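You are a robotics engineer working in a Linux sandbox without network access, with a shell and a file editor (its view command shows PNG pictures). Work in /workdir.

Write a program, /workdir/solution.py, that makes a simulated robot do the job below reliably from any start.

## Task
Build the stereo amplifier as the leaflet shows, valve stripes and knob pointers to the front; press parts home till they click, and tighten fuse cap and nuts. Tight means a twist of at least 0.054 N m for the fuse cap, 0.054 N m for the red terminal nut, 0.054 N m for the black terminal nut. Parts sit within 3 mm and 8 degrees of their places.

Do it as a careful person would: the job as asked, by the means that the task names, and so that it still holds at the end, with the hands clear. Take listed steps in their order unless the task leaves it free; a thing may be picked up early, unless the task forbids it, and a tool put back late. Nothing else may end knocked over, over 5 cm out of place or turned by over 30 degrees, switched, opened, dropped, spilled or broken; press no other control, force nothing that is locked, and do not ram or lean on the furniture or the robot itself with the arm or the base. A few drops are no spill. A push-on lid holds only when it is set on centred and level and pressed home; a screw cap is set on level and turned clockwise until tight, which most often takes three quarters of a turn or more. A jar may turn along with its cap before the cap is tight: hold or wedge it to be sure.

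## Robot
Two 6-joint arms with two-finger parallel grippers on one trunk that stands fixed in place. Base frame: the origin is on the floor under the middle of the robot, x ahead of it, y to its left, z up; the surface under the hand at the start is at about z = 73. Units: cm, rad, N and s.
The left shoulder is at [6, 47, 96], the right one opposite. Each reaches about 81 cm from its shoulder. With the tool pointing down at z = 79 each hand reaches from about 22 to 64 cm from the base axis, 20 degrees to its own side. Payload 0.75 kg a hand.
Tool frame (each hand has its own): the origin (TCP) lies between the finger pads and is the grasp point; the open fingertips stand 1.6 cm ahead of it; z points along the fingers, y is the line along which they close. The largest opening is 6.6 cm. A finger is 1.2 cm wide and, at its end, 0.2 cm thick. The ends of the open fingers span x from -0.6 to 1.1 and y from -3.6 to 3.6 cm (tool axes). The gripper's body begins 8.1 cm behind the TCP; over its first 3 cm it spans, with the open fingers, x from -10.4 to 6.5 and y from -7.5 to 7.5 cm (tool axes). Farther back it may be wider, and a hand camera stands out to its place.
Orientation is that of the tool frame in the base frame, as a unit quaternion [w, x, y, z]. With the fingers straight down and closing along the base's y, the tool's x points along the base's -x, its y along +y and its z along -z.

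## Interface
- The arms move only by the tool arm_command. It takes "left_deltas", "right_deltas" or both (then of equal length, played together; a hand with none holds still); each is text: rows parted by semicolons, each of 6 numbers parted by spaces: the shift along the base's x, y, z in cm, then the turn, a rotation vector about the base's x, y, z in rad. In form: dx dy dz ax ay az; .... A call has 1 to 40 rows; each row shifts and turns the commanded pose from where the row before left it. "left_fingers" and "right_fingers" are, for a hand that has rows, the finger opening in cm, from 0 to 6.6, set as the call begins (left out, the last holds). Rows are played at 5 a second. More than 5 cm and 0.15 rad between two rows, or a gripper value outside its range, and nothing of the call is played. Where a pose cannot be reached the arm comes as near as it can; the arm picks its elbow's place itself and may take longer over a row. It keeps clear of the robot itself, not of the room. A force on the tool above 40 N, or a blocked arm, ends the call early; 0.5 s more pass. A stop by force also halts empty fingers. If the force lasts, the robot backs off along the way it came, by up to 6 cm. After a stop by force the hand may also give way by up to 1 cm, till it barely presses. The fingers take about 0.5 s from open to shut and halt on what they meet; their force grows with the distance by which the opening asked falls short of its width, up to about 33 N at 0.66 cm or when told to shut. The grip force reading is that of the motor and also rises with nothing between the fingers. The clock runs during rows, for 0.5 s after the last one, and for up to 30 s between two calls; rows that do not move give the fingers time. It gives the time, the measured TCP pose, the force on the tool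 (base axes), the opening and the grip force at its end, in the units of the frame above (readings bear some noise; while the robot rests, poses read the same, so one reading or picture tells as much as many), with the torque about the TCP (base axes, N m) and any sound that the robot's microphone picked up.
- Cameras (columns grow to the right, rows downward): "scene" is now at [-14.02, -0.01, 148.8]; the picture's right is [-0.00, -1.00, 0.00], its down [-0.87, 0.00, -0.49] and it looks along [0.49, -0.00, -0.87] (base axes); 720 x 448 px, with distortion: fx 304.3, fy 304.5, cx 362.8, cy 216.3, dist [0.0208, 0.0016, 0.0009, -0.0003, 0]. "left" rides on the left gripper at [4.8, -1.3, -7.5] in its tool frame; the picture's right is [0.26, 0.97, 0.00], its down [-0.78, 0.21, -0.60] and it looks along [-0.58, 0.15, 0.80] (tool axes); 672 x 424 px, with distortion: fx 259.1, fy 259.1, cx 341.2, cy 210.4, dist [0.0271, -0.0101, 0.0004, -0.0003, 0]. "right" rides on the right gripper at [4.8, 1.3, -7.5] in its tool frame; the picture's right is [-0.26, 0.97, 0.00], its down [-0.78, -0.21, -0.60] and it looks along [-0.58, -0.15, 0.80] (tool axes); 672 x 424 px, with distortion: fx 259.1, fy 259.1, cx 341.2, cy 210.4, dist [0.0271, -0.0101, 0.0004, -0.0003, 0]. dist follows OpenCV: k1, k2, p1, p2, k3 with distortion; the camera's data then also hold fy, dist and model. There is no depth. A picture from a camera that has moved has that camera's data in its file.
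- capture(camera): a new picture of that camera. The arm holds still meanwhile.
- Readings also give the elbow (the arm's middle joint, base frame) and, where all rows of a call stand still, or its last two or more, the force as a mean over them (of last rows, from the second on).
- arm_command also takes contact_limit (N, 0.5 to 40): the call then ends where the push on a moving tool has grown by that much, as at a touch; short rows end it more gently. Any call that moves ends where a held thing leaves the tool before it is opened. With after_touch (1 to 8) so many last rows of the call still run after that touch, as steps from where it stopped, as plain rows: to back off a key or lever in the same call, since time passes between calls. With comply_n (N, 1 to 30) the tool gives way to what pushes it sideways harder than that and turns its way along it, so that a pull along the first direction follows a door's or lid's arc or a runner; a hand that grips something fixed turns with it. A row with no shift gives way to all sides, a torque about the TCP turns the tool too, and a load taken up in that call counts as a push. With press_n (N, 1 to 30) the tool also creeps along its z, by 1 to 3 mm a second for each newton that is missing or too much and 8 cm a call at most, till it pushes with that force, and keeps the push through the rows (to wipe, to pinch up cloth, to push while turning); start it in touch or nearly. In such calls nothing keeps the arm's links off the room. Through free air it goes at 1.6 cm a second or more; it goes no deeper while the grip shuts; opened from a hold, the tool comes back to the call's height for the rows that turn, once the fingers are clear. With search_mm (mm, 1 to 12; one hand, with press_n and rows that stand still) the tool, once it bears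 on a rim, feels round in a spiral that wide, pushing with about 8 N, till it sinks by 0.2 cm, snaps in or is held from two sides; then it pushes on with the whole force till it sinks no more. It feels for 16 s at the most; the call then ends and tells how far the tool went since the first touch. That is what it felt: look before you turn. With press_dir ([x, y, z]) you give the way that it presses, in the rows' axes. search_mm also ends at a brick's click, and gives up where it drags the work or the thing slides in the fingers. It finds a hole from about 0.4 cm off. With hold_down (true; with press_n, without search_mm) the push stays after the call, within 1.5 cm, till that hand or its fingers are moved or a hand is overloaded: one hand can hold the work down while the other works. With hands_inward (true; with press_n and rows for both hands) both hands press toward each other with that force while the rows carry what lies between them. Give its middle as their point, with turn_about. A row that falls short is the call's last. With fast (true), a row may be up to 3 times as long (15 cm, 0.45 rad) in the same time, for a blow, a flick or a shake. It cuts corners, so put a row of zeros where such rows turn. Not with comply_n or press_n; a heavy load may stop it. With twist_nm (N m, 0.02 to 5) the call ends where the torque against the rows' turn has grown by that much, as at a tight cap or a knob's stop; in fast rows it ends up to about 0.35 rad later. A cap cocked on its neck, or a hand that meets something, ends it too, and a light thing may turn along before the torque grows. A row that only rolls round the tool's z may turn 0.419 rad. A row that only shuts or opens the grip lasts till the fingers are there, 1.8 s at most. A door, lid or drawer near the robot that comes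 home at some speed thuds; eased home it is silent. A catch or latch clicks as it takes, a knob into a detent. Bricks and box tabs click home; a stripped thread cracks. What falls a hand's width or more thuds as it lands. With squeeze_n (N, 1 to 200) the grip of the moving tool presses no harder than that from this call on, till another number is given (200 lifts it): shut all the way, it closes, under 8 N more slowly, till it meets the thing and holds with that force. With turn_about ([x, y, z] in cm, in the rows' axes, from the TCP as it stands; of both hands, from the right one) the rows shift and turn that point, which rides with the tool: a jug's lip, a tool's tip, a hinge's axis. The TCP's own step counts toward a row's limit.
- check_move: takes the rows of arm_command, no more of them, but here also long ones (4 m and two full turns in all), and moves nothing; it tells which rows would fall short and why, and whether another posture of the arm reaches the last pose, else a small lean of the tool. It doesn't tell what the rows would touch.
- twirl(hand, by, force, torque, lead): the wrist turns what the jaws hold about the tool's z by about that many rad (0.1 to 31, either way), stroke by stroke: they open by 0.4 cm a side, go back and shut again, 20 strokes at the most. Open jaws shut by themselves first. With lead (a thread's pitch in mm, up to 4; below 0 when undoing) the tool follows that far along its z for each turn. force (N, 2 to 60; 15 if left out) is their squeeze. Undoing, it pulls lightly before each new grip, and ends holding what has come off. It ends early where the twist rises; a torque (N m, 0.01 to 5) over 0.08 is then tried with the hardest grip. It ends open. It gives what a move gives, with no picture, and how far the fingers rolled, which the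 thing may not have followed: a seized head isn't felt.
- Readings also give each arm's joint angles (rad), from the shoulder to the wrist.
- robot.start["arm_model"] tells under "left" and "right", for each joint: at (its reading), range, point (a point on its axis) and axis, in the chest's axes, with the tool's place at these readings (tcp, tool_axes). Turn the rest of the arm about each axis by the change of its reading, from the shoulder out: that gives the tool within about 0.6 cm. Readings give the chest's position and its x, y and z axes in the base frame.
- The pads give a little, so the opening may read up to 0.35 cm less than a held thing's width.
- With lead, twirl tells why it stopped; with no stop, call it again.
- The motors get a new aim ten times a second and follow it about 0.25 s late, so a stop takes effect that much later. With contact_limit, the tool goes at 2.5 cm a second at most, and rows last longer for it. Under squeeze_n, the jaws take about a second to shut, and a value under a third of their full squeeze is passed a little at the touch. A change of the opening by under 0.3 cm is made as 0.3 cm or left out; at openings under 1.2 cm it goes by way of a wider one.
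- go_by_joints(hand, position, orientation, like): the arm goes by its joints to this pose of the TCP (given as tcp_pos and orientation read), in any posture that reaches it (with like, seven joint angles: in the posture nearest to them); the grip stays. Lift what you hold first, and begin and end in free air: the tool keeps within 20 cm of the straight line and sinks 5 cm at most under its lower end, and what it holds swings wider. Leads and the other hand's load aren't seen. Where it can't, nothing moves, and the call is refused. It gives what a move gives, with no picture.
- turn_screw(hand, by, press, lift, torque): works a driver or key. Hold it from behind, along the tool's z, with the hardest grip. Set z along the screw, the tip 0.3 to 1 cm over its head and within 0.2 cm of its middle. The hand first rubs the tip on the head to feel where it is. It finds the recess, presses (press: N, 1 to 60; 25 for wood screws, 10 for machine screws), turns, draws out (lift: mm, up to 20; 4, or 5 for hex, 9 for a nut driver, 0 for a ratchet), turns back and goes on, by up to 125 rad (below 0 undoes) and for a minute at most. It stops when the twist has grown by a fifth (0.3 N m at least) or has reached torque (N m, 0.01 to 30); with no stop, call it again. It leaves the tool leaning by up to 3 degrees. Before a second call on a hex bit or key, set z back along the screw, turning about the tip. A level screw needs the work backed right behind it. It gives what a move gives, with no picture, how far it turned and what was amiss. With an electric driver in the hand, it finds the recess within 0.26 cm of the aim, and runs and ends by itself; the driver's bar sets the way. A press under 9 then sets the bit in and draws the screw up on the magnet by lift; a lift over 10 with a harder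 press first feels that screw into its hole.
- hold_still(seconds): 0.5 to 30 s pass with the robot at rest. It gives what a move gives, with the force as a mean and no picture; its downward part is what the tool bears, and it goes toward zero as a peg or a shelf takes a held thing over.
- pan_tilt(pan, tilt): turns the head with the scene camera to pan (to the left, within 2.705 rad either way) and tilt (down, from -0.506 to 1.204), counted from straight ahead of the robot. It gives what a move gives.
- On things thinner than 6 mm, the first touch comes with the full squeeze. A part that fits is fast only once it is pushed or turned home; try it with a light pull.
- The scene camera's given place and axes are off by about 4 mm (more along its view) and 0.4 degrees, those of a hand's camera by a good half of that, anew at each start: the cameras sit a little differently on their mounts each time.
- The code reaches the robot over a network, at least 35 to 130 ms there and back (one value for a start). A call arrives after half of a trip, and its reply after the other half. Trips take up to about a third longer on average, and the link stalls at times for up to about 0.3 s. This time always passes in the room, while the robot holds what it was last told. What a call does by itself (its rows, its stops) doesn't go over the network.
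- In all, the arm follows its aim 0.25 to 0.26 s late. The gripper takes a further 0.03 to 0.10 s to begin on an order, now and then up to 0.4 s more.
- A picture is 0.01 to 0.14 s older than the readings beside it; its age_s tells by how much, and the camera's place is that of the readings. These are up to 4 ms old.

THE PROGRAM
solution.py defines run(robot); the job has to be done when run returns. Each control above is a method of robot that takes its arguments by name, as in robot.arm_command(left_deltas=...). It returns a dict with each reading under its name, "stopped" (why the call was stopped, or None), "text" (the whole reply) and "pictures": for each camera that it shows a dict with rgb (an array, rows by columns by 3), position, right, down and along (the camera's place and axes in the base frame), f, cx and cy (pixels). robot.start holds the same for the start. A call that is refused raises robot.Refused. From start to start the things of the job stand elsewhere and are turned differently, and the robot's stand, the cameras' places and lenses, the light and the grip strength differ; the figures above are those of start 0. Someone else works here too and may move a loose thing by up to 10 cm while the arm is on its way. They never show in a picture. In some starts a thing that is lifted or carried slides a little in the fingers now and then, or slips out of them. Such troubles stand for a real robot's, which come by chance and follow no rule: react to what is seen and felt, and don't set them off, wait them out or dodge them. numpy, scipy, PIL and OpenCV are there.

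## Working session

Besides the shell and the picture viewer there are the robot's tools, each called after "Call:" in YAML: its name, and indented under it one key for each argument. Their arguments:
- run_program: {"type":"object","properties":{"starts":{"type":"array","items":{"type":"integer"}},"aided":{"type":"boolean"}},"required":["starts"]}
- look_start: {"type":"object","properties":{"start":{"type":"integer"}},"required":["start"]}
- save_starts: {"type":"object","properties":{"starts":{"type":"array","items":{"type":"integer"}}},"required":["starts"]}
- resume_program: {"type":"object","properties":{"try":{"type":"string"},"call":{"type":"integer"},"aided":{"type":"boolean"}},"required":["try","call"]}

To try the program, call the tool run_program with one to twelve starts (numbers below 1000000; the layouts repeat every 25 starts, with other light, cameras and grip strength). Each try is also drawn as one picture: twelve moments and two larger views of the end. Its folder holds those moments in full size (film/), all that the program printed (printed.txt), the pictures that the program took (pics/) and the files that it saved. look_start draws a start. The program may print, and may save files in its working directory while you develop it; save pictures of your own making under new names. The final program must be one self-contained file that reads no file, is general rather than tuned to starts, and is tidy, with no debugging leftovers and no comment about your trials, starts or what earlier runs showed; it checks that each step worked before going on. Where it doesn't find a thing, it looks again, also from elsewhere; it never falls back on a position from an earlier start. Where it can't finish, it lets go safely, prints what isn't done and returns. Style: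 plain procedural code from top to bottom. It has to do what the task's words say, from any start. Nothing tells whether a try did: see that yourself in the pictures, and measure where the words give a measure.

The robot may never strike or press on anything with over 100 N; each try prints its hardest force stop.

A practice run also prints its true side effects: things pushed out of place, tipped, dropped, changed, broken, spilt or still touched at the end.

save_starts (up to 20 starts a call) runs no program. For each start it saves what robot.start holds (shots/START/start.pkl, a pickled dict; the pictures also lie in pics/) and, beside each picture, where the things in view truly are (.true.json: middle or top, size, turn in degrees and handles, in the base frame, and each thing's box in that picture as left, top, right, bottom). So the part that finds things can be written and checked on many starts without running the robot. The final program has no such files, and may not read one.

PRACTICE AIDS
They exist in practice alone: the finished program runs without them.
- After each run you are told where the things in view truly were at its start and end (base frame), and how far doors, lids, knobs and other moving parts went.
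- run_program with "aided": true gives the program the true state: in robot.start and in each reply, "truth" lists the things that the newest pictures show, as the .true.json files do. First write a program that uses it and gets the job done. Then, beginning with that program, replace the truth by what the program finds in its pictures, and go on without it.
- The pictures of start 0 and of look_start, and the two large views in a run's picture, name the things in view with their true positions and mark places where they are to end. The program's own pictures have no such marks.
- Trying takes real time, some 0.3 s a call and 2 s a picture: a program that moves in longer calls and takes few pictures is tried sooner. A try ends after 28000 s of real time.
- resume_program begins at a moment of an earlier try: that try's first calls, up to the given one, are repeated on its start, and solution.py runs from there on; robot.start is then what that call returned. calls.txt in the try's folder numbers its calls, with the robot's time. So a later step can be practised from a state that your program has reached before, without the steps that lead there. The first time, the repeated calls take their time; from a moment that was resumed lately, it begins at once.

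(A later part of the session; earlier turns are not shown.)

```bash
cd /workdir; cat src/58*.py src/59*.py src/60*.py
```

```text
# ---------------------------------------------------------------------------
# Finding the loose parts: by their colours first, and then by their edges.
# ---------------------------------------------------------------------------

# The colours that parts are found by, and the middle and spread of the hues that each shows.
TINTS = np.array([[SHINY, (3.1, -0.25, 0), (0.25, 0.25, 0.08)], [BLACK, (2.45, -0.12, -0.04), (0.2, 0.2, 0.08)],
                  [BLUE, (2.75, -2.0, -0.3), (0.25, 0.35, 0.15)], [CREAM, (3.2, 0.15, 0.17), (0.15, 0.2, 0.09)],
                  [RED, (2.75, 1.5, -1.7), (0.25, 0.6, 0.5)], [GREEN, (2.7, -0.7, 2.3), (0.3, 0.5, 0.8)]])
CELL = 3
# The corners of the ground that is searched, in the bench's frame.
GROUND = np.array([(-23, -56), (21, 56.1)])


def tint_map(view):
    """A coarse map of a view: how far off known things are, and how much better each tint fits than they do."""
    pixels = np.mgrid[:view["size"][0]:CELL, :view["size"][1]:CELL].T.astype(float)
    model, shape = joined([WORLD["fixtures"], WORLD["surroundings"]]), pixels.shape[:2]
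    first, depth, normal = cast(model, view["pose"][:3, 3], unit(rays(view, pixels.reshape(-1, 2))))
    expected = shaded(model, first, normal).reshape(*shape, 3)
    depth = depth.reshape(shape) * in_sight(view, pixels)
    seen = sample(cv2.GaussianBlur(view["image"], (0, 0), 1), pixels)
    level = (depth > 0) & (normal[:, 2].reshape(shape) > 0.9) & (expected[..., 0] > 0)
    seen = hues(seen / (np.median(seen[level] / expected[level], 0) if level.any() else 1))
    plain = hues(expected)
    roughness = (ndimage.morphological_gradient(seen[..., 0], 3)
                 - 5 * ndimage.morphological_gradient(plain, (5, 5, 1)).sum(-1))
    gap = seen - plain
    gap[..., 0] = np.abs(gap[..., 0] - gap[..., 0].clip(-0.2, 0.1)) + (roughness - 0.05).clip(0)
    odd = np.linalg.norm(gap / (np.abs(plain) * (0, 0.12, 0.25) + (0.1, 0.15, 0.06)), axis=-1).clip(0, 3)
    odd[expected[..., 0] < 0] = 1.5
    gains = odd[..., None] - np.linalg.norm((seen[..., None, :] - TINTS[:, 1]) / TINTS[:, 2], axis=-1)
    return dict(view, pixels=pixels, depth=depth, gains=(gains / 1.5).clip(-1, 1))


def strike_off(maps, model):
    """Takes what a model covers out of the maps."""
    model = dict(model, half=model["half"] + 0.15)
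    for view in maps:
        depth = cast(model, view["pose"][:3, 3], unit(rays(view, view["pixels"].reshape(-1, 2))))[1]
        depth = depth.reshape(view["depth"].shape)
        covered = depth < view["depth"]
        view["depth"][covered], view["gains"][covered] = depth[covered], view["gains"][covered].clip(-1, 0)


def sighted(view, points):
    """How well a map shows each point, and its row and column there."""
    pixels = project(view, points)
    column, row = np.moveaxis((pixels / CELL + 0.5).astype(int) * in_sight(view, pixels)[..., None], -1, 0)
    distance = np.linalg.norm(points - view["pose"][:3, 3], axis=-1)
    return (distance < view["depth"][row, column]) * (2 - distance / 22).clip(0, 1), row, column


def likeness(maps, points, tints):
    """For each point, how much the maps look like its tint there."""
    total, weights = 0, 0.5
    for view in maps:
        weight, row, column = sighted(view, points)
        total, weights = total + weight * view["gains"][row, column, tints], weights + weight
    return total / weights


def ground_grid(step, around, reach):
    """Points around a place on the table, the mat, the racks and the chassis."""
    middle = apply(inverse(WORLD["bench"]), around)[:2].clip(*GROUND)
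    low, high = (middle - reach).clip(*GROUND), (middle + reach).clip(*GROUND)
    points = np.moveaxis(np.mgrid[low[0]:high[0]:step, low[1]:high[1]:step, TABLE_LEVEL:0:10][..., 0], 0, -1)
    points = apply(WORLD["bench"], points)
    slabs = chosen(WORLD["fixtures"], (WORLD["fixtures"]["form"] == BOX) & (WORLD["fixtures"]["half"][:, 0] > 1))
    for centre, turn, half in zip(slabs["centre"], slabs["turn"], slabs["half"]):
        over = np.all(np.abs((points - centre) @ turn)[..., :2] < half[:2], -1)
        points[over, 2] = np.maximum(points[over, 2], centre[2] + half[2])
    return points


def body_points(part):
    """Points that fill a part, and the tint of each."""
    model, side = part["model"], np.linspace(-0.75, 0.75, 3) * part["radius"]
    points = np.array(list(itertools.product(side, side, np.linspace(0.15, part["top"] - 0.15, 5), [0])))
    if part["symmetry"] != 2:
        points = points[points[:, 0] * points[:, 1] == 0]
    inside = np.array([room(chosen(model, [k]), points, 1) < 0.05 for k in range(len(model["form"]))])
    tints = np.argmin(np.linalg.norm(model["colour"][inside.argmax(0), None] - TINTS[:, 0], axis=2), 1)
    return points[inside.any(0), :3], tints[inside.any(0)]


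def best_by_colour(part, maps, spot, tilt):
    """Of the poses in which a part rests near a spot with a given tilt, the score and pose of the best."""
    points, tints = body_points(part)
    pose = turned(tilt, Y) @ frame(-part["top"] / 2 * Z)
    spot = spot - height_span(placed(part["model"], pose))[0] * Z
    poses = np.array([frame(spot, rot(yaw * Z)) @ pose
                      for yaw in (SPINS if np.sin(tilt) > 0.1 or part["symmetry"] == 2 else [0])])
    for step in (0.16 * part["top"] + 0.2, 0.05 * part["top"] + 0.1):
        poses = np.concatenate([shifted(poses, (x * step, y * step, 0)) for x in range(-2, 3) for y in range(-2, 3)])
        scores = likeness(maps, points @ np.swapaxes(poses[:, :3, :3], 1, 2) + poses[:, None, :3, 3], tints)
        scores = np.mean([scores[:, tints == tint].mean(1) for tint in set(tints)], 0)
        poses = poses[np.argsort(-scores)[:8]]
    return scores.max(), poses[0]


def confirmed(part, maps, pose):
    """A part's pose as fitted to the views that show it best, and the share of its edges that they have."""
    points = apply(pose, body_points(part)[0])
    views = sorted(maps, key=lambda view: -sighted(view, points)[0].sum())[:4]
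    return fit_pose(chosen(part["model"], ~marks_of(part)), views, joined([WORLD["fixtures"], parts_model(part)]),
                    pose, frame(middle_of(part, pose)), RESTING_SPREAD)


def likeliest_pose(part, maps, ground):
    """Where a part that is not in a rack most likely rests, or None."""
    points, tints = body_points(part)
    hope = likeness(maps, ground + min(part["radius"], 1.4) * Z, tints.max())
    hope = ndimage.uniform_filter(hope, 1 + 2 * int(1.4 * part["radius"] * np.mean(tints == tints.max())))
    model, found = obstacles(part), [(0.6, None)]
    for _ in range(4):
        spot = ground.reshape(-1, 3)[np.argmax(hope)]
        if hope.max() < -0.2:
            break
        hope[np.linalg.norm(ground - spot, axis=2) < 1 + part["top"] / 2] = -1
        near = sorted(maps, key=lambda view: -sighted(view, spot + points)[0].sum())[:6]
        guesses = [best_by_colour(part, near, spot, tilt)
                   for tilt in ((0.4, np.pi / 2) if part["symmetry"] == 2 else (0, np.pi / 2, np.pi))]
        for colour, guess in guesses:
            if colour > max(0, max(score for score, _ in guesses) - 0.25):
                pose, match = confirmed(part, maps, guess)
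                sunk = room(model, np.column_stack([apply(pose, points), np.zeros(len(points))]), 1) < -0.2
                found.append((match + 0.7 * colour - 2 * sunk.mean(), pose))
                log("candidate", part, pose, match, found[-1][0])
    return max(found, key=lambda one: one[0])[1]


def find_parts(maps, ground):
    """Looks for the parts that are missing, in their racks first."""
    by_size = sorted(STEPS, key=lambda step: -KINDS[step[0]]["radius"] * KINDS[step[0]]["top"])
    for name, hole in RACK_HOLES + [(name, None) for name, _ in by_size]:
        if sum(part["name"] == name for part in WORLD["parts"]) == sum(step[0] == name for step in STEPS):
            continue
        part = new_part(name, None)
        if hole:
            pose, match = confirmed(part, maps, on_bench(hole))
            log("candidate", part, pose, match, 0)
            if match > 0.4 and np.linalg.norm(difference(pose, on_bench(hole))[:5]) < 0.6:
                part["pose"] = pose
        else:
            part["pose"] = likeliest_pose(part, maps, ground)
        if part["pose"] is not None:
            WORLD["parts"].append(part)
            strike_off(maps, placed(part["model"], part["pose"]))
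def calibrate_arms():
    """Each hand looks at the chassis in many postures, from well above it at first."""
    for hand in SIDE:
        drive(hand, [home_joints(hand)])
    WORLD["unseen"] = [unseen_model()]
    for hand, side in SIDE.items():
        target = on_bench((-1, 7 * side, 0))[:3, 3]
        for distance in (24, 22, 18, 16, 16, 16):
            eyes = eyes_around(target, (distance, distance + 4), (45, 60, 75))
            if look_from(hand, target, eyes, 0.2 * np.linalg.norm(eyes - target, axis=1), novelty=3):
                take_view(hand)
        go_home(hand)


def survey(ground, need):
    """Maps of views that show each point of the ground about as often as needed."""
    model, maps = obstacles(), []
    lack = np.where(room(model, np.insert(ground, 3, 0.3, -1), 1) > 0, need, 0.0)
    for hand, side in SIDE.items():
        make_way(hand)
        while True:
            own = lack.clip(0) * (side * ground[..., 1] > -1)
            wanted = ndimage.gaussian_filter(own, 2.5, mode="constant") * (own > 0)
            if wanted.max() < 0.15 * need:
                break
            target = ground.reshape(-1, 3)[np.argmax(wanted)]
            near = (np.linalg.norm(ground - target, axis=-1) < 7) & (own > 0)
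            eyes = eyes_around(target, (17, 21, 27), (45, 60, 75))
            costs = 0.15 * np.linalg.norm(eyes - target, axis=1) - 2 * unit(eyes - target)[:, 2]
            costs -= 5 * share_seen(model, ground[near][::3], eyes)
            for view in maps:
                costs += 2 * np.exp(-np.sum((eyes - view["pose"][:3, 3]) ** 2, 1) / 60)
            there = look_from(hand, target, eyes, costs, novelty=0.5)
            lack[near] -= 0.15 * need if there else need
            if there:
                maps.append(tint_map(take_view(hand)))
                strike_off(maps[-1:], parts_model())
                lack -= sighted(maps[-1], ground)[0]
        go_home(hand)
    return maps


def search(around, reach, need):
    """Forgets the loose parts near a place, and looks there for all that are missing."""
    WORLD["parts"] = [part for part in WORLD["parts"]
                      if part["fitted"] or np.linalg.norm(middle_of(part) - around) > reach - 5]
    WORLD["unseen"] = [unseen_model()]
    maps = survey(ground_grid(2, around, reach) + 0.8 * Z, need)
    WORLD["unseen"] = []
    if maps:
        find_parts(maps, ground_grid(0.5, around, reach))
    log("search", maps, reach)
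# ---------------------------------------------------------------------------
# Choosing grasps. A part that no hand can take straight to its seat is set down
# on the way, turned or within the other hand's reach, and taken anew.
# ---------------------------------------------------------------------------

PITCHES = np.radians([0, 180] + [side * angle for side in (1, -1)
                                 for angle in (15, 25, 35, 45, 53, 60, 68, 90, 115, 127, 135, 150)])
# Gaps between an open finger and the part, and how unwelcome each is.
FINGER_GAPS = ((0.55, 0.0), (0.3, 1.0))
TRANSFER_COST = 3.0


def pinch_point(part):
    """The point of the tool at which it pinches a part."""
    return FINGERTIP - Z * min(0.1 + 0.3 * part["radius"], 0.7)


def grasp_table(rows, point):
    """From rows of height, turn, width and cost: the tool's poses in a part's frame, by row and spin."""
    tools = [[frame(height * Z, rot(spin * Z) @ turn @ DOWN) for spin in SPINS] for height, turn, _, _ in rows]
    return {"tool": np.array(tools) @ frame(-point),
            "width": np.array([row[2] for row in rows]), "cost": np.array([row[3] for row in rows])}


def grasps(part):
    """The ways to take a part: by its sides, or for want of room by its ends."""
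    rows = [(height, rot(pitch * Y), 2 * part["radius"], 0.8 * rank)
            for rank, height in enumerate(part["grips"]) for pitch in PITCHES]
    length = part["top"] - part["foot"]
    if part["symmetry"] == 2:
        shallow = [(height, turn, width, cost + 1.5) for height, turn, width, cost in rows]
        return joined([grasp_table(rows, pinch_point(part)), grasp_table(shallow, FINGERTIP + 0.9 * Z)])
    if length < WIDE_OPEN - 0.7:
        rows += [(part["top"] - length / 2, rot(side * np.pi / 2 * X), length, 4.0) for side in (-1, 1)]
    return grasp_table(rows, pinch_point(part))


def posture_cost(q):
    cost = 2.0 * np.exp(-np.minimum(q - JOINT_LOW, JOINT_HIGH - q) / 0.22).sum(-1)
    return np.nan_to_num(cost + 0.03 * np.abs(q[..., 5]) + 0.1 * np.abs(q[..., 3]), nan=np.inf)


def hand_room(model, tools, openings):
    balls = SHUT_HAND + np.minimum(openings, WIDE_OPEN)[:, None, None] * HAND_SPREAD
    return room(model, moved_balls(tools, balls), 1.0).min(-1, initial=1.0)


def grasp_costs(part, pose, table, model, rise=2.0, roll=0.05, gaps=FINGER_GAPS):
    """For each hand and grasp, how awkward it is; infinite if it is out of reach or the hand has no room."""
    tools = pose @ table["tool"]
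    costs = np.full((2,) + tools.shape[:2], np.inf, np.float32)
    worth = (np.abs(tools[..., 2, 1]) < roll) & (tools[..., 2, 2] < -0.3) & np.isfinite(table["cost"])[:, None]
    if part["symmetry"] == 2:
        worth &= np.arange(len(SPINS)) % 6 == 0
    for k, hand in enumerate(SIDE):
        low, high = (joints_for(hand, frame(z * Z) @ tools[worth], 0.1) for z in (0, rise))
        costs[k][worth] = (posture_cost(low) + posture_cost(high)) / 2
    worth &= np.isfinite(costs).any(0)
    tools, rows = tools[worth], np.nonzero(worth)[0]
    crowding = np.inf
    for gap, extra in gaps:
        spare = hand_room(model, tools, table["width"][rows] + 2 * gap)
        crowding = np.minimum(crowding, np.where(spare > -0.05, extra + 3 * np.exp(-spare.clip(-0.1) / 0.2), np.inf))
    costs[:, worth] += crowding + table["cost"][rows] + 1.5 * (1 + tools[:, 2, 2]) + 8 * tools[:, 2, 1] ** 2
    return costs


def free_spots(part, model):
    """Well spread places on the mat, in the bench's frame, where there is room for a part."""
    model = chosen(model, model["centre"][:, 2] > TABLE_HEIGHT + 1.05)
    edge = 1.5 + part["top"] / 2
    spots = np.mgrid[MAT_X[0] + edge:4, MAT_Y[0] + edge:MAT_Y[1] - edge].reshape(2, -1).T
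    points = apply(WORLD["bench"], np.column_stack([spots, np.full(len(spots), MAT_LEVEL + 0.8)]))
    spare = room(model, np.column_stack([points, np.full(len(points), part["radius"])]), 6)
    spare -= 0.005 * np.abs(points[:, 1])
    found = []
    while spare.max() > 0.8 and len(found) < 16:
        found.append(spots[np.argmax(spare)])
        spare[np.linalg.norm(spots - found[-1], axis=1) < 5.5] = 0
    return found


def resting_places(part, model, lying):
    """Free places to stand a part in, or to lay it down in."""
    model = chosen(model, model["centre"][:, 2] > TABLE_HEIGHT + 1.05)
    if lying:
        places = [on_bench((x, y, MAT_LEVEL + part["radius"]), rot(yaw * Z) @ rot(np.pi / 2 * Y))
                  @ frame(-part["top"] / 2 * Z) for x, y in free_spots(part, model) for yaw in SPINS[::2]]
        body = np.array([(0, side * part["radius"], z, 0.5) for side in (-1, 0, 1)
                         for z in np.linspace(part["foot"], part["top"], 5)])
        return [pose for pose in places if room(model, moved_balls(pose, body), 1).min() > 0]
    holes = [on_bench(hole) for name, hole in RACK_HOLES if name == part["name"]]
    if holes or part["foot"] < -0.1:
        return [pose for pose in holes if room(parts_model(part), np.r_[pose[:3, 3] + Z, 1][None], 1) > 0]
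    return [on_bench((x, y, MAT_LEVEL)) for x, y in free_spots(part, model)]


def ways_round(costs, count):
    """For each grasp, its least cost over so many equal turns of the part about its axis."""
    return np.tile(costs.reshape(*costs.shape[:2], count, -1).min(2), count)


def plan_transfer(part, seat, model, whim=0.0):
    """The first move on the best way to a seat: its hand, its grasp and where it puts the part; or None.
    Without a seat, the part is just moved aside. Some whim varies the choice after a failure."""
    table, count = grasps(part), part["symmetry"]
    here = grasp_costs(part, part["pose"], table, model, roll=0.55)
    if np.isinf(here.min()):
        return None
    here += WORLD["dice"].uniform(0, whim, here.shape[:2])[..., None]
    direct = [] if seat is None else [(seat, grasp_costs(part, seat, table, model, part["rise"] + 1.5))]
    onward = ways_round(direct[0][1], count) if direct else np.zeros_like(here)
    usual = (table["cost"] == 0) | (here.min((0, 2)) < here.min() + 0.7)
    usual |= bool(direct) & (onward.min((0, 2)) < onward.min() + 0.7)
    at_rest = dict(table, cost=np.where(usual, table["cost"], np.inf))
    options, rests = direct, []
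    for lying in (False, True):
        best = min([(here + ways_round(costs, count)).min() for _, costs in options], default=np.inf)
        if best < here.min() + onward.min() + TRANSFER_COST + (2 * lying if count == 2 else 6 * lying):
            break
        for pose in resting_places(part, model if direct else obstacles(), lying):
            costs = grasp_costs(part, pose, at_rest, model, gaps=FINGER_GAPS[:1]) + 0.5 * lying
            rests += [(pose @ turned(SPINS[k], Z), np.roll(costs, -k, 2))
                      for k in range(0, len(SPINS) // count, 6 if count == 2 else 2)]
        for _ in range(2):
            options = direct + [(pose, costs + TRANSFER_COST + (costs + onward).min()) for pose, costs in rests]
            onward = ways_round(np.min([onward] + [costs for _, costs in options], 0), count)
    totals = [(here + ways_round(costs, count)).min() for _, costs in options]
    if np.isinf(min(totals, default=np.inf)):
        return None
    place, costs = options[np.argmin(totals)]
    k, row, spin = np.unravel_index(np.argmin(here + ways_round(costs, count)), here.shape)
    turns = np.arange(0, len(SPINS), len(SPINS) // count)
    turn = turns[np.argmin(costs[k, row, (spin + turns) % len(SPINS)])]
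    return {"hand": list(SIDE)[k], "grasp": table["tool"][row, spin], "width": table["width"][row],
            "place": place @ turned(SPINS[turn], Z), "last": place is seat, "cost": min(totals)}
```

```bash
cd /workdir; cat src/62*.py src/65*.py src/67*.py src/80*.py
```

```text
# ---------------------------------------------------------------------------
# Looking at a part closely, where it rests and in the hand.
# ---------------------------------------------------------------------------

# How far a part may shift and turn in the fingers, about the tool's axes.
GRIP_SPREAD = np.array([0.25, 0.06, 0.25, 0.03, 0.12, 0.03])


def axis_points(part, shares):
    return apply(part_pose(part), np.outer(shares, Z * part["top"]))


def look_closely(part, views):
    """One more view of a resting part, from a new direction that tells which way round it is."""
    target = middle_of(part)
    distance = 7 + part["top"] + 1.5 * part["radius"]
    eyes = eyes_around(target, (distance, distance + 5), (20, 35, 50, 70))
    ways = unit(eyes - target)
    local = ways @ part["pose"][:3, :3]
    telling = -local[:, 0] if part["name"].endswith("valve") else np.abs(local[:, 2])
    costs = (0.2 * np.linalg.norm(eyes - target, axis=1) - 2.5 * np.minimum(telling, 0.8)
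             - 4 * share_seen(obstacles(part), axis_points(part, (0.1, 0.5, 1)), eyes))
    for view in views:
        costs += 3 * np.exp(-np.sum((ways - unit(view["pose"][:3, 3] - target)) ** 2, 1) / 0.4)
    for hand in sorted(SIDE, key=lambda hand: np.linalg.norm(shoulder(hand) - target)):
        make_way(hand)
        if look_from(hand, target, eyes, costs):
            return [take_view(hand)]
    return []


def neighbours(part):
    """The loose parts near a part, the nearest first."""
    distances = [(np.linalg.norm(middle_of(other) - middle_of(part)), k) for k, other in enumerate(WORLD["parts"])
                 if other is not part and not other["fitted"]]
    return [WORLD["parts"][k] for distance, k in sorted(distances) if distance < 10]


def refit(part, views, spread):
    """The pose and the match of a resting part that may have moved a little."""
    return fit_pose(part["model"], views, joined([WORLD["fixtures"], parts_model(part)]), part["pose"],
                    frame(middle_of(part)), spread)


def inspect(part):
    """Finds out just how a part and its neighbours rest. Tells whether it is about where it was thought to be."""
    views = look_closely(part, [])
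    for round_ in range(4 if views else 0):
        views += look_closely(part, views)
        guesses = [part["pose"], hole_at(part, part["pose"])]
        if round_ == 0 and guesses[1] is None:
            maps = [tint_map(view) for view in views]
            strike_off(maps, parts_model(part))
            guesses.append(likeliest_pose(part, maps, ground_grid(0.5, middle_of(part), 2)))
        pose, match, margin = max((resting_pose(part, guess, views) for guess in guesses if guess is not None),
                                  key=lambda fit: fit[1])
        log("inspect", part, pose, views, match, margin)
        if match < 0.35:
            return False
        part["pose"] = pose
        if margin > 15:
            break
    for other in neighbours(part) if views else []:
        pose, match = refit(other, views, 0.5 * RESTING_SPREAD)
        if match > 0.5:
            other["pose"] = pose
    return bool(views)


def watch(part):
    """Has the free hand look at a held part's foot, across the other's line of sight. Tells whether it can."""
    hand, target = part["hand"], part_pose(part)[:3, 3]
    balls = moved_balls(true_tool(hand), SHUT_HAND + ARMS[hand]["opening"] * HAND_SPREAD)
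    model = joined([obstacles(part)] + [solid(BALL, ball[:3], [ball[3]] * 3, SHINY) for ball in balls])
    eyes = eyes_around(target, (11, 14, 18, 23), (12, 22, 35, 50))
    own = unit((true_tool(hand) @ camera_mount(hand))[:3, 3] - target)
    points = np.vstack([axis_points(part, (0, 0.25, 0.5)), target + part["radius"] * np.array([X, Y, -X, -Y])])
    costs = (0.2 * np.linalg.norm(eyes - target, axis=1) + 2 * (unit(eyes - target) @ own) ** 2
             - 6 * share_seen(model, points, eyes))
    return look_from(OTHER[hand], target + 0.2 * part["top"] * Z, eyes, costs)


def measure_in_hand(part, views):
    """Fits a held part's pose to views taken where the hand now is."""
    tool = true_tool(part["hand"])
    pivot, others = tool @ frame(pinch_point(part)), joined([WORLD["fixtures"], parts_model(part)])
    fits = [(0.25, part_pose(part))]
    for pitch, share, doubt in ((0, 0.4, 0), (0, 1, 0.02), (-0.3, 1, 0.07), (0.3, 1, 0.07)):
        guess = stepped(part_pose(part), pivot, np.r_[0, 0, 0, pitch * Y])
        pose, match = fit_pose(part["model"], views, others, guess, pivot, share * GRIP_SPREAD)
        fits.append((match - doubt, pose))
    match, pose = max(fits, key=lambda fit: fit[0])
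    log("held", part, pose, views, match)
    part["pose"] = inverse(tool) @ pose
# ---------------------------------------------------------------------------
# Taking, placing and pressing parts.
# ---------------------------------------------------------------------------

def loose_opening(part, tool):
    """The widest opening around a part for which the fingers have room."""
    if part["width"] > 5:
        openings = np.linspace(WIDE_OPEN, part["width"] + 0.6, 3)
    else:
        openings = part["width"] + np.array([1.5, 1.1, 0.85, 0.6])
    spare = hand_room(obstacles(part), np.array([tool] * len(openings)), openings)
    return openings[np.argmax(np.minimum(spare + 0.2, (openings - part["width"]) / 2))]


def grips(hand, part):
    return -0.45 < ARMS[hand]["opening"] - part["width"] < 0.35 and ARMS[hand]["opening"] > 0.25


def clearing_height(part, tool):
    """How far a tool must rise for its fingertips to be above a part."""
    return max(height_span(placed(part["model"], part_pose(part)))[1] - apply(tool, FINGERTIP)[2], 0) + 0.9


def joints_over(hand, tool, height):
    """Joint readings for the given height over a tool pose, or for as much of it as is within reach."""
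    q = joints_for(hand, np.array([shifted(tool, z * Z) for z in np.linspace(height, 0.5 * height, 8)]), 0.02)
    return q[np.argmax(np.isfinite(q[:, 0]))]


def come_down(hand, goal, height):
    """Brings the tool straight down until it is the given height over a goal pose."""
    heights = np.linspace(true_tool(hand)[2, 3] - goal[2, 3], height, 3)[1:]
    path = joints_for(hand, np.array([shifted(goal, z * Z) for z in heights]), 0)
    return np.isfinite(path).all() and not drive(hand, list(path), pace=0.3, rest=2)["cut short"]


def reach_round(part, hand, grasp):
    """Brings the open fingers round a part, after a last look that it is still there. Tells whether they are."""
    goal, point = part["pose"] @ grasp, pinch_point(part)
    above = joints_over(hand, goal, max(clearing_height(part, goal), 2.2))
    if not (make_way(hand) and travel(hand, above, loose_opening(part, goal))):
        return False
    views = [take_view(hand)]
    pose, match = refit(part, views, np.array([0.15, 0.15, 0.03, 0.003, 0.003, 0.03]))
    log("before", part, pose, views, match)
    if match < 0.25:
        return False
    part["pose"], goal = pose, pose @ grasp
    lower(hand, point, goal)
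    log("hover", hand, point, goal, bearing(hand))
    if np.linalg.norm(offset_from(hand, point, goal)) < 0.3 and height_over(hand, point, goal) < 0.4:
        return True
    draw_up(hand, point, clearing_height(part, true_tool(hand)))
    return False


def let_go(part, hand):
    part.update(pose=part_pose(part), hand=None)
    ARMS[hand]["load"] = None
    command(hand, [STILL] * 3, fingers=max(loose_opening(part, true_tool(hand)), ARMS[hand]["opening"] + 0.6))
    draw_up(hand, pinch_point(part), clearing_height(part, true_tool(hand)))


def pick_up(part, hand, grasp):
    """Takes a part and lifts it. Tells whether the hand holds it."""
    if not reach_round(part, hand, grasp):
        return False
    point, rim = pinch_point(part), rim_height(part, part["pose"])
    miss = apply(inverse(true_tool(hand)) @ part["pose"] @ grasp, point) - point
    command(hand, [STILL] * 4, fingers=0, squeeze_n=200)
    log("grip", miss, ARMS[hand]["opening"])
    if grips(hand, part):
        part.update(pose=shifted(inverse(grasp), miss * (1, 0, 1)), hand=hand)
        ARMS[hand]["load"] = part
        if draw_up(hand, apply(part["pose"], part["foot"] * Z), rim + 0.4, 30 if part["fast"] else 18):
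            part["fast"] = False
            lift(hand, 3.0, rest=1)
            if grips(hand, part):
                return True
        relax(hand)
    let_go(part, hand)
    return False


def relax(hand):
    """Takes all push off the tool."""
    play(hand, [ARMS[hand]["q"] + ARMS[hand]["slack"].mean(0)], pace=0.2, rest=1)


def push_down(hand, point, goal, force):
    """Aims the joints so that a point of the tool, kept over its place in a goal pose, pushes straight down."""
    arm = ARMS[hand]
    q = joints_for(hand, shifted(goal, Z * height_over(hand, point, goal)), -0.1)
    lead = arm["slack"].mean(0) - GIVE * point_slopes(hand, point)[:, 2] * force / 100
    lead[1] += np.ptp(arm["slack"][:, 1]) / 2
    play(hand, [(arm["q"] if np.isnan(q[0]) else q) + lead], pace=0.2, rest=1)
    log("push", hand, point, goal, bearing(hand))


def sink(hand, point, goal):
    """Lowers a point of the tool straight down till it bears on something. Gives its height over a goal pose."""
    start, height = true_tool(hand), height_over(hand, point, goal)
    for _ in range(30):
        played = shift_aim(hand, [-0.4 * offset_from(hand, point, start) - (0.2 if height < 2 else 0.4) * Z])
        before, height = height, height_over(hand, point, goal)
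        log("sink", hand, point, goal, bearing(hand))
        if not played or height < -0.5 or bearing(hand) > TOUCH + 20 * max(before - height, 0):
            break
    return height


def feel_in(hand, point, goal, level):
    """Lowers a point of the tool, feeling for the hole where it bears on a rim. Tells whether it got below a level."""
    arm, rim = ARMS[hand], np.inf
    while level < sink(hand, point, goal) < rim - 0.1:
        rim = height_over(hand, point, goal)
        push_down(hand, point, goal, 8)
        lead = arm["aim"] - arm["q"]
        if height_over(hand, point, goal) > rim - 0.2:
            if not command(hand, [STILL] * 5, press_n=6, press_dir=[0, 0, -1], search_mm=5)["cut short"]:
                arm["aim"] = arm["q"] + lead
            log("feel", hand, point, goal, bearing(hand))
    return height_over(hand, point, goal) <= level


def press_home(hand, point, goal, clicks):
    """Pushes harder and harder, easing what grows sideways, until more than so many clicks have been heard."""
    arm = ARMS[hand]
    for force in (8, 15):
        if WORLD["clicks"] <= clicks:
            push_down(hand, point, goal, force)
    first, slopes = arm["force"], point_slopes(hand, point)
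    for _ in range(10):
        more = min(4.5, 34 - bearing(hand), 38 - np.linalg.norm(arm["force"]))
        change = 0.5 * (arm["force"] - first) * (1, 1, 0) - more * Z
        if (WORLD["clicks"] > clicks or height_over(hand, point, goal) < -0.8 or more < 1
                or not shift_aim(hand, [slopes.T * GIVE @ slopes @ change / 100])):
            break
        log("push", hand, point, goal, bearing(hand))


def misfit(part, place):
    """How far a part is off a place sideways and upward, and by what angle."""
    pose = inverse(place) @ part_pose(part)
    angles = [np.linalg.norm(rotvec(pose @ turned(spin, Z))) for spin in SPINS[::len(SPINS) // part["symmetry"]]]
    angle = min(angles) if part["symmetry"] <= 2 else np.arccos(np.clip(pose[2, 2], -1, 1))
    return np.array([np.hypot(*pose[:2, 3]), pose[2, 3], angle])


def entry_level(part):
    """A part that is lower than this over its seat has gone in."""
    return min(part["proud"] + 0.38, (part["proud"] + part["rise"]) / 2)


def stands_in(part, place):
    return np.all(misfit(part, place) < (0.35, entry_level(part), 0.2))


def placeable(part, places):
    """For each place, whether a held part can be set down there as it now sits in the fingers."""
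    tools = np.array(places) @ inverse(part["pose"])
    spare = hand_room(obstacles(part), tools, np.full(len(tools), part["width"] + 0.3))
    return np.isfinite(joints_for(part["hand"], tools, 0.02)[:, 0]) & (spare > -0.2)


def take_aim(part, anchor, place, hands):
    """Looks how a held part sits in the fingers. Gives its foot as a point of the tool, the tool's goal,
    if need be with the part a little turned or tilted, and whether the hand can get there."""
    measure_in_hand(part, [take_view(hand) for hand in hands])
    places = [WORLD[anchor] @ place @ turned(spin, Z) @ turned(tilt, part["pose"][1, :3])
              for tilt in (0, 0.035, -0.035, 0.07, -0.07)
              for spin in ((0, 0.1, -0.1, 0.2, -0.2) if part["symmetry"] > 2 else (0,))]
    possible = placeable(part, places)
    return apply(part["pose"], part["foot"] * Z), places[np.argmax(possible)] @ inverse(part["pose"]), possible.any()


def put(part, place):
    """Sets a held part in a place, and presses it home where it clicks. Tells whether it is there."""
    hand, rim, clicks = part["hand"], rim_height(part, place), WORLD["clicks"]
    anchor = "chassis" if place[2, 3] > WORLD["chassis"][2, 3] and rim else "bench"
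    place, hands = inverse(WORLD[anchor]) @ place, [hand]
    latches = anchor == "chassis" and part["fastening"] == "click"
    point, goal, possible = take_aim(part, anchor, place, hands)
    if not (travel(hand, joints_over(hand, goal, rim + 2.0)) and grips(hand, part)):
        return False
    hands += [OTHER[hand]] * bool(rim and watch(part))
    point, goal, possible = take_aim(part, anchor, place, hands)
    for _ in range(3):
        if not (grips(hand, part) and possible and come_down(hand, goal, rim + 1)):
            break
        if not rim:
            lower(hand, point, shifted(goal, 0.3 * Z))
            sink(hand, point, goal)
            relax(hand)
            return height_over(hand, point, goal) < 0.8
        point, goal, possible = take_aim(part, anchor, place, hands)
        lower(hand, point, shifted(goal, rim * Z))
        log("hover", hand, point, goal, bearing(hand))
        entered = feel_in(hand, point, goal, entry_level(part))
        for again in (latches, False):
            if entered and latches:
                press_home(hand, point, goal, clicks)
            relax(hand)
            point, goal, possible = take_aim(part, anchor, place, hands)
            part["fast"] = WORLD["clicks"] > clicks
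            entered = stands_in(part, WORLD[anchor] @ place) or (entered and not latches)
            log("misfit", misfit(part, WORLD[anchor] @ place), entered, part["fast"])
            if part["fast"] or not (entered and again):
                break
        if part["fast"] or entered:
            return True
        draw_up(hand, point, rim + 1.8 - height_over(hand, point, goal))
    return False


def put_away(part, origin):
    """Puts a held part back where it came from, or else down wherever the hand can."""
    model, turn = obstacles(part), frame(turn=part_pose(part)[:3, :3])
    places = [origin] + [pose @ turned(spin, Z) for lying in (False, True)
                         for pose in resting_places(part, model, lying)
                         for spin in SPINS[::6 if part["symmetry"] == 2 else 1]
                         if abs((pose @ turned(spin, Z) @ inverse(part["pose"]))[2, 1]) < 0.3]
    places += [frame(on_bench((x, y, MAT_LEVEL - height_span(placed(part["model"], turn))[0]))[:3, 3]) @ turn
               for x, y in free_spots(part, model)]
    for place in np.array(places)[placeable(part, places)][:9:4]:
        if not grips(part["hand"], part) or put(part, place):
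            break
    let_go(part, part["hand"])


def transfer(part, move):
    """Carries out a planned move. Tells whether the part got to its place."""
    origin, part["width"] = part["pose"], move["width"]
    chassis = WORLD["chassis"]
    log("plan", move)
    if not pick_up(part, move["hand"], move["grasp"]):
        return False
    if not put(part, WORLD["chassis"] @ inverse(chassis) @ move["place"] if move["last"] else move["place"]):
        log("put failed")
        put_away(part, origin)
        return False
    let_go(part, move["hand"])
    return True


def press_on_top(part):
    """Presses a part that stands in its seat home with the fingertips. Tells whether it clicked."""
    opening, clicks = 0.85 * part["radius"], WORLD["clicks"]
    table = grasp_table([(0, rot(pitch * Y), opening, 6 - 6 * np.cos(pitch)) for pitch in PITCHES], FINGERTIP)
    top = frame(apply(part["pose"], part["top"] * Z))
    costs = grasp_costs(dict(part, symmetry=1), top, table, obstacles(part), gaps=((0, 0),))
    k, row, spin = np.unravel_index(np.argmin(costs), costs.shape)
    hand, goal = list(SIDE)[k], top @ table["tool"][row, spin]
    if np.isinf(costs.min()) or not (make_way(hand) and travel(hand, joints_over(hand, goal, 2.0), opening)):
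        return False
    log("top", hand, np.degrees(PITCHES[row]))
    take_view(hand)
    lower(hand, FINGERTIP, shifted(goal, 0.3 * Z))
    sink(hand, FINGERTIP, goal)
    press_home(hand, FINGERTIP, shifted(goal, -0.4 * Z), clicks)
    relax(hand)
    draw_up(hand, FINGERTIP, 1.5)
    return WORLD["clicks"] > clicks
def plan_stroke(part, seat):
    """The hand and the tool poses for the best clockwise stroke round a cap or nut; or None."""
    height = part["grips"][0] + part["proud"] / 2
    table = grasp_table([(height, rot(pitch * Y), part["width"], 10 - 10 * np.cos(pitch)) for pitch in PITCHES],
                        pinch_point(part))
    costs, lengths = grasp_costs(part, seat, table, obstacles(part)), (3, 5, 8, 12, 16)
    runs = np.array([np.max([np.roll(costs, k, 2) for k in range(length + 1)], 0) + 40 / length for length in lengths])
    for best in np.argsort(runs, axis=None)[:np.isfinite(runs).sum()]:
        n, k, row, spin = np.unravel_index(best, runs.shape)
        hand, tools = list(SIDE)[k], seat @ table["tool"][row, spin - np.arange(lengths[n] + 1)]
        if np.abs(np.diff(joints_for(hand, tools), axis=0)).max() < 0.6:
            log("screw", hand, np.degrees(PITCHES[row]), lengths[n])
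            return hand, tools
    return None


def screw_down(part, seat):
    """Turns a cap or nut, stroke by stroke, till its twist stops the hand twice running. Tells whether it did.
    Such a stop jerks the hand back, so a last short stroke follows, in which the fingers slip."""
    part["width"], point = 2 * part["radius"], pinch_point(part)
    stroke = plan_stroke(part, seat)
    if not stroke or not reach_round(part, stroke[0], inverse(part["pose"]) @ stroke[1][0]):
        return False
    hand, tools = stroke
    path, steps, stops = joints_for(hand, tools, 0), 0, 0
    while np.isfinite(path).all() and steps < len(SPINS) * (3 + 15 * part["proud"]):
        command(hand, [STILL] * 5, fingers=0, squeeze_n=20)
        if not grips(hand, part):
            break
        if stops == 2:
            reply = drive(hand, list(path[1:3]), pace=0.5)
            log("stroke", hand, point, tools[2], reply, -1)
            break
        reply = drive(hand, list(path[1:]), pace=0.5 if stops else 1.0, twist_nm=TIGHT)
        reached = int(np.argmin(np.abs(path - ARMS[hand]["q"]).sum(1)))
        stops = ("torque" in str(reply["stopped"])) * (1 + stops * (reached < 2))
        steps += max(reached, 4)
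        log("stroke", hand, point, tools[reached], reply, reached)
        command(hand, [STILL] * 2, fingers=part["width"] + 1.1)
        drive(hand, list(path[max(reached - 1, 0)::-1]), rest=1)
        for _ in range(3):
            if np.linalg.norm(apply(true_tool(hand), point) - apply(tools[0], point)) > 0.12:
                shift_to(hand, point, apply(tools[0], point))
    let_go(part, hand)
    return stops == 2
# ---------------------------------------------------------------------------
# The job.
# ---------------------------------------------------------------------------

def search_everywhere(need):
    search(WORLD["bench"][:3, 3], 100, need)


def nearest_loose(name, seat):
    loose = [part for part in WORLD["parts"] if part["name"] == name and not part["fitted"]]
    return min(loose, key=lambda part: np.linalg.norm((part["pose"] - on_chassis(seat))[:3, 3]), default=None)


def fasten(part, seat):
    """Presses or screws home a part that stands in its seat, and looks at it again."""
    if part["fastening"] == "click":
        part["fast"] = press_on_top(part)
    else:
        part["fast"] = screw_down(part, on_chassis(seat))
    inspect(part)


def bring_on(part, seat, whim):
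    """Takes a part to its seat or on toward it, or else clears a neighbour away. Tells whether the part got on."""
    move = plan_transfer(part, on_chassis(seat), obstacles(part), whim)
    if move:
        return transfer(part, move)
    log("no plan")
    near = neighbours(part)
    for count, other in enumerate(near, 1):
        if plan_transfer(part, on_chassis(seat), obstacles(part, *near[:count])):
            move = plan_transfer(other, None, obstacles(other), whim) if inspect(other) else None
            if move:
                transfer(other, move)
                break
    return False


def carry_out(name, seat):
    """Fits one part, trying again where something goes amiss. Tells whether it is fast in its place."""
    setbacks = 0
    for _ in range(14):
        part = nearest_loose(name, seat)
        if not part or not (inspect(part) or part["fast"]):
            if part and setbacks < 3:
                search(middle_of(part), 14, 3)
            if not nearest_loose(name, seat) or setbacks >= 3:
                search_everywhere(4)
            setbacks += 1
            continue
        if stands_in(part, on_chassis(seat)) or part["fast"]:
            if part["fastening"] != "loose" and not part["fast"]:
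                fasten(part, seat)
            off = misfit(part, on_chassis(seat))
            log("seated", part, off)
            if (part["fast"] or part["fastening"] == "loose") and np.all(off < (0.8 + 0.1 * min(setbacks, 2)) * ALLOWED):
                part["fitted"] = True
                return True
            setbacks += 1
            if part["fastening"] == "screw" and off[1] < 0.6 * part["proud"]:
                continue
        setbacks += not bring_on(part, seat, min(setbacks, 2))
    return False


def run(robot):
    set_up_arms(robot)
    steps = list(STEPS)
    try:
        if find_bench():
            calibrate_arms()
            for need in (2.5, 5):
                if len(WORLD["parts"]) < len(STEPS):
                    search_everywhere(need)
            while steps and carry_out(*steps[0]):
                steps.pop(0)
    except robot.Refused as refusal:
        print("The robot refused a call:", refusal)
    if "bench" in WORLD:
        for arm in ARMS.values():
            if arm["load"]:
                put_away(arm["load"], part_pose(arm["load"]))
        for hand in SIDE:
            make_way(hand)
    print("Not done: " + ", ".join(name for name, _ in steps) if steps else "The amplifier is built.")
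```

```bash
cd /workdir; cat dev/e.py; cat dev/x.py; cat solution.py; cat dev/sub.py; cat dev/L.py
```

```text
from x import *
from t import *
import traceback
def start_no(): return int(os.getcwd().split('start')[-1].split('_')[0])
def f1(a,n=1): return '['+' '.join(('%.'+str(n)+'f')%v for v in np.ravel(a))+']'
def log(tag,*a):
    R=WORLD['robot']
    if tag in ('inspect','held','before'):
        part,pose,views=a[:3];d=difference(pose,part_pose(part))
        R.note('fit',dict(tag=tag,name=part['name'],pose=pose,guess=part_pose(part),views=[v['n'] for v in views],match=a[3],index=[p is part for p in WORLD['parts']].index(True)))
        print(' ',R.n,tag,[v['n'] for v in views],f1([v['match'] for v in views],2),'d',f1(d[:3]*10),f1(np.degrees(d[3:]),0),f1(a[3:],2),*([where(part,pose),truth_line(dict(part,pose=pose))] if tag=='inspect' else []))
    elif tag in ('sink','push','hover','feel'):
        h,p,goal,f=a;T=true_tool(h)
        print('   ',R.n,tag,f1((apply(T,p)-apply(goal,p))*10),f1(np.degrees(difference(T,goal)[3:])),'%.0f'%f,'F',f1(ARMS[h]['force'],0))
    elif tag=='stroke':
        h,p,goal,r,k=a;T=true_tool(h)
        print('   ',R.n,tag,k,f1((apply(T,p)-apply(goal,p))*10),'tq',r[h+'_torque'],'F',f1(ARMS[h]['force'],0),ARMS[h]['opening'])
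    elif tag=='candidate': print('      cand',a[0]['name'],where(a[0],a[1]),f1(a[2:],2))
    elif tag=='search':
        R.note('survey',[v['n'] for v in a[0]]);names=[n for n,_ in STEPS]
        for p in WORLD['parts']: names.remove(p['name'])
        print(' ',R.n,'SEARCH',len(a[0]),'views reach',a[1],'missing',names)
    elif tag=='plan': m=a[0];print(' ',R.n,'plan',m['hand'],'pitch %.0f'%pitch_of(m['grasp']),'h %.1f'%apply(m['grasp'],FINGERTIP)[2],'w',m['width'],'last' if m['last'] else 'rest '+f1(apply(inverse(WORLD['bench']),m['place'][:3,3])),'%.1f'%m['cost'])
    elif tag=='seated': print(' ',R.n,'SEATED',a[0]['fast'],f1(a[1]*(10,10,57.3)),truth_line(a[0]))
    else: print(' ',R.n,tag,*[f1(x,2) if isinstance(x,np.ndarray) else '%.2f'%x if isinstance(x,float) else x for x in a])
L.log=log
def where(part,pose): return f1(apply(inverse(WORLD['bench']),middle_of(part,pose)))+' t%.0f'%np.degrees(np.arccos(np.clip(pose[2,2],-1,1)))
def truth_line(part):
    R=WORLD['robot'];c=[x for x in R.truth or [] if x['name']==part['name']]
    if not c: return ''
    b=WORLD['bench'][:3,3];o=min([np.array(v) for v in ((38.4,10,79.2),(48.4,0,79.2),(53.4,0,79.2))],key=lambda v:np.linalg.norm(v-b))
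    t=min(c,key=lambda x:np.linalg.norm(x['centre']-o-middle_of(part)+b));return f"TRUE {f1(t['centre']-o)} yaw {t['yaw']} tilt {t['tilt']}"
_carry=L.carry_out
def carry(name,seat):
    R=WORLD['robot'];print('==',name,seat[1],R.n,'t',R.t,'cpu %.0f'%time.process_time())
    if ONLY and STEPS.index((name,seat)) not in ONLY: return True
    R.note('state',dict(WORLD={k:v for k,v in WORLD.items() if k!='robot'},ARMS=ARMS,step=STEPS.index((name,seat))))
    try:
        if not _carry(name,seat): print('  STEP FAILED')
    except Exception:
        traceback.print_exc(file=sys.stdout)
        for h in SIDE:
            if ARMS[h]['load']: let_go(ARMS[h]['load'],h)
    return not os.path.exists('/workdir/STOP')
L.carry_out=carry
ONLY=[]
def run(robot):
    sys.stdout=open('out.txt','w',1);R=Rec(robot);L.run(R);print('END',R.n,'t',R.t,'cpu %.0f'%time.process_time())
import os
os.environ['OMP_NUM_THREADS']='1';os.environ['OPENBLAS_NUM_THREADS']='1'
import L
from L import *
cv2.setNumThreads(1)
DOWN=np.diag([-1.,1,-1])
def rv(*a): return rot(np.radians(a))
class Rec:
    """records every call; pictures are kept as PNG bytes"""
    def __init__(s,robot):
        s.robot=robot; s.start=robot.start; s.Refused=robot.Refused; s.n=0; s.f=open('log.pkl','wb'); s.put('start',{},robot.start); s.truth=robot.start.get('truth'); s.all_truth=[]
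    def put(s,name,k,r):
        r=dict(r); r['pictures']={c:dict(p,rgb=cv2.imencode('.png',p['rgb'],[16,1])[1]) for c,p in r.get('pictures',{}).items()}
        pickle.dump((s.n,name,k,r),s.f); s.f.flush()
    def note(s,name,data): pickle.dump((s.n,name,data,{}),s.f); s.f.flush()
    def __getattr__(s,name):
        def f(**k):
            r=getattr(s.robot,name)(**k); s.n+=1; s.put(name,k,r); s.last=r; s.t=r.get('t') or s.__dict__.get('t',0)
            if r.get('truth'): s.truth=r['truth'];s.all_truth+=r['truth']
            x=[l for l in r['text'].split('\n') if not l.startswith(('left_','right_','t:','chest','head','left joints','right joints','taken','stops so far'))]
            if x: print(f'   [{s.n}]',x)
            return r
        return f
_take=L.take_view
def take_view(h):
    v=_take(h);R=WORLD['robot'];v['n']=R.n
    R.note('v',dict(pose=v['pose'],hand=h,match=v['match'],bench=WORLD['bench'],chassis=WORLD['chassis'],arms={k:{x:a[x] for x in ('q','opening','errors','stated mount','local error')} for k,a in ARMS.items()},
        parts=[(p['name'],p['pose'],p['hand'],p['fitted']) for p in WORLD['parts']]))
    return v
L.take_view=take_view
import sys; sys.path.insert(0,'/workdir/dev')
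import e
run=e.run
def sub(f,a,b,n=1):
    f='/workdir/src/'+f if '/' not in f else f
    import glob;f=glob.glob(f+'*')[0]
    s=open(f).read();assert a in s,(f,a);open(f,'w').write(s.replace(a,b) if n==0 else s.replace(a,b,n))
def fn(f,name,text):
    """replaces a whole function"""
    import glob,re;f=glob.glob('/workdir/src/'+f+'*')[0];s=open(f).read()
    i=s.index('def '+name+'(');m=re.search(r'\n\n\n\S',s[i:]);j=i+m.start()+3 if m else len(s)
    open(f,'w').write((s[:i]+(text.strip('\n')+'\n\n\n' if text else '')+s[j:]).rstrip('\n')+'\n')
import glob,pickle,sys,os,time
for _f in sorted(glob.glob('/workdir/src/[0-8]*.py')): exec(compile(open(_f).read(),_f,'exec'))
np.set_printoptions(precision=3,suppress=True,linewidth=170)
def rpose(r,h):
    q=r[h+'_orientation']
    return frame(r[h+'_tcp_pos'],Rotation.from_quat([q[1],q[2],q[3],q[0]]).as_matrix())
def rq(r,h): return np.delete(r[h+'_joint angles'],2)
def cpose(c):
    u,_,v=np.linalg.svd(np.column_stack([c['right'],c['down'],c['along']])); return frame(c['position'],u@v)
def grid(im,x0,y0,sc,step=50):
    im=cv2.resize(im,None,fx=sc,fy=sc,interpolation=cv2.INTER_CUBIC)
    for x in range(0,800,step):
        u=int((x-x0+.5)*sc); cv2.line(im,(u,0),(u,8),(0,255,255),1); cv2.putText(im,str(x),(u+2,18),0,.4,(0,255,255))
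        for y in range(0,500,step): cv2.drawMarker(im,(u,int((y-y0+.5)*sc)),(0,255,255),0,4)
    for y in range(0,500,step):
        v=int((y-y0+.5)*sc); cv2.putText(im,str(y),(2,v+4),0,.4,(0,255,255))
    return im
def fq(r,h):
    q0=rq(r,h);q=q0.copy()
    T,P,A=arm_chain(h,q);J=np.c_[np.cross(A,T[:3,3]-P),A].T;Je=(np.cross(A,P[2]-P)*(np.arange(6)<2)[:,None]).T
    w=1/np.repeat([.004,.0006,.0005,.0005,.004],3)
    b=np.r_[difference(rpose(r,h),T),np.zeros(6),r[h+'_elbow']-P[2]];M=np.vstack([J,np.eye(6),Je])
    d=np.linalg.lstsq(M*w[:,None],b*w,rcond=None)[0]
    return q+d
exec(open('/workdir/dev/old.py').read())
def readlog(d):
    d=glob.glob(f'/workdir/runs/{d}')[0];out=[]
    with open(d+'/log.pkl','rb') as f:
        while True:
            try: out.append(pickle.load(f))
            except Exception: return out
def pic(e):
    p=list(e[3]['pictures'].values())[0];return dict(p,rgb=cv2.imdecode(p['rgb'],1))
def tri(pairs):
    A=np.zeros((3,3));b=np.zeros(3)
    for v,p in pairs:
        d=unit(rays(v,p));M=np.eye(3)-np.outer(d,d);A+=M;b+=M@v['pose'][:3,3]
    return np.linalg.solve(A,b)
def draw(v,points,sc=2,col=(255,0,255),im=None):
    if im is None: im=cv2.resize(v['image'].clip(0,255).astype('uint8')[:,:,::-1],None,fx=sc,fy=sc,interpolation=cv2.INTER_CUBIC)
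    for p in project(v,points): cv2.circle(im,tuple(((p+.5)*sc*16-8).astype(int)),12,col,-1,cv2.LINE_AA,4)
    return im
def montage(ims,cols,out='/tmp/m.png'):
    H=max(i.shape[0] for i in ims);W=max(i.shape[1] for i in ims)
    ims=[cv2.copyMakeBorder(np.ascontiguousarray(i),0,H-i.shape[0],0,W-i.shape[1],0) for i in ims]
    cols=min(cols,len(ims))
    while len(ims)%cols: ims.append(ims[0]*0)
    cv2.imwrite(out,np.vstack([np.hstack(ims[i:i+cols]) for i in range(0,len(ims),cols)]))
def restore(d):
    WORLD['bench']=d['bench'];WORLD['parts']=[];WORLD['unseen']=[];WORLD['dice']=np.random.default_rng(0);place_chassis(d.get('chassis',d['bench']));WORLD['surroundings']=surroundings_model()
    for h in SIDE: ARMS[h]=dict({'local error':np.eye(4)},load=None,**d['arms'][h])
    WORLD['parts']=[dict(new_part(n,p),hand=h,fitted=f) for n,p,h,f in d['parts']]
    for p in WORLD['parts']:
        if p['hand']: ARMS[p['hand']]['load']=p
def views_of(run,want=None):
    """{call number: view}; restores the world of the last one"""
    log=readlog(run);out={}
    for a,e in zip(log,log[1:]):
        if e[1]=='v' and (want is None or e[0] in want):
            v=make_view(pic(a));d=e[2];restore(d);h=d['hand']
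            v.update(hand=h,pose=camera_slopes(h,ARMS[h]['q'])[0]);mark_robot(v)
            v.update(pose=d['pose'],match=d['match'],state=d,n=e[0],truth=a[3].get('truth'),q=ARMS[h]['q']);out[e[0]]=v
    return out
def crop(v,c,r,size=300,points=None,gain=1,label=None,up=Z):
    """an upright, centred crop of radius r cm round the point c"""
    eye=v['pose'][:3,3];z=unit(c-eye);x=unit(np.cross(z,up));d=np.linalg.norm(c-eye)
    w=dict(pose=frame(eye,np.c_[x,np.cross(z,x),z]),f=np.ones(2)*size/2/r*d,centre=np.ones(2)*(size-1)/2)
    g=np.mgrid[:size,:size].T.astype(float);m=project(v,eye+10*rays(w,g)).astype('f4')
    im=cv2.remap(v['image'],m,None,cv2.INTER_CUBIC).clip(0,255)
    im=np.ascontiguousarray((255*(im/255)**(1/gain)).astype('uint8')[:,:,::-1])
    for P,col in zip(points or [],((255,0,255),(0,255,0),(0,255,255))):
        for p in project(w,P): cv2.circle(im,tuple((p*16).astype(int)),8,col,-1,cv2.LINE_AA,4)
    cv2.putText(im,str(v.get('n','') if label is None else label),(2,12),0,.4,(0,255,255));return im
def closeups(name):
    C=[c for c in pickle.load(open('/tmp/close.pkl','rb')) if any(n in c['name'] for n in name.split('|'))]
    for c in C:
        for v in c['views']: v['image']=v['image'].astype('f4')
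    return C
```

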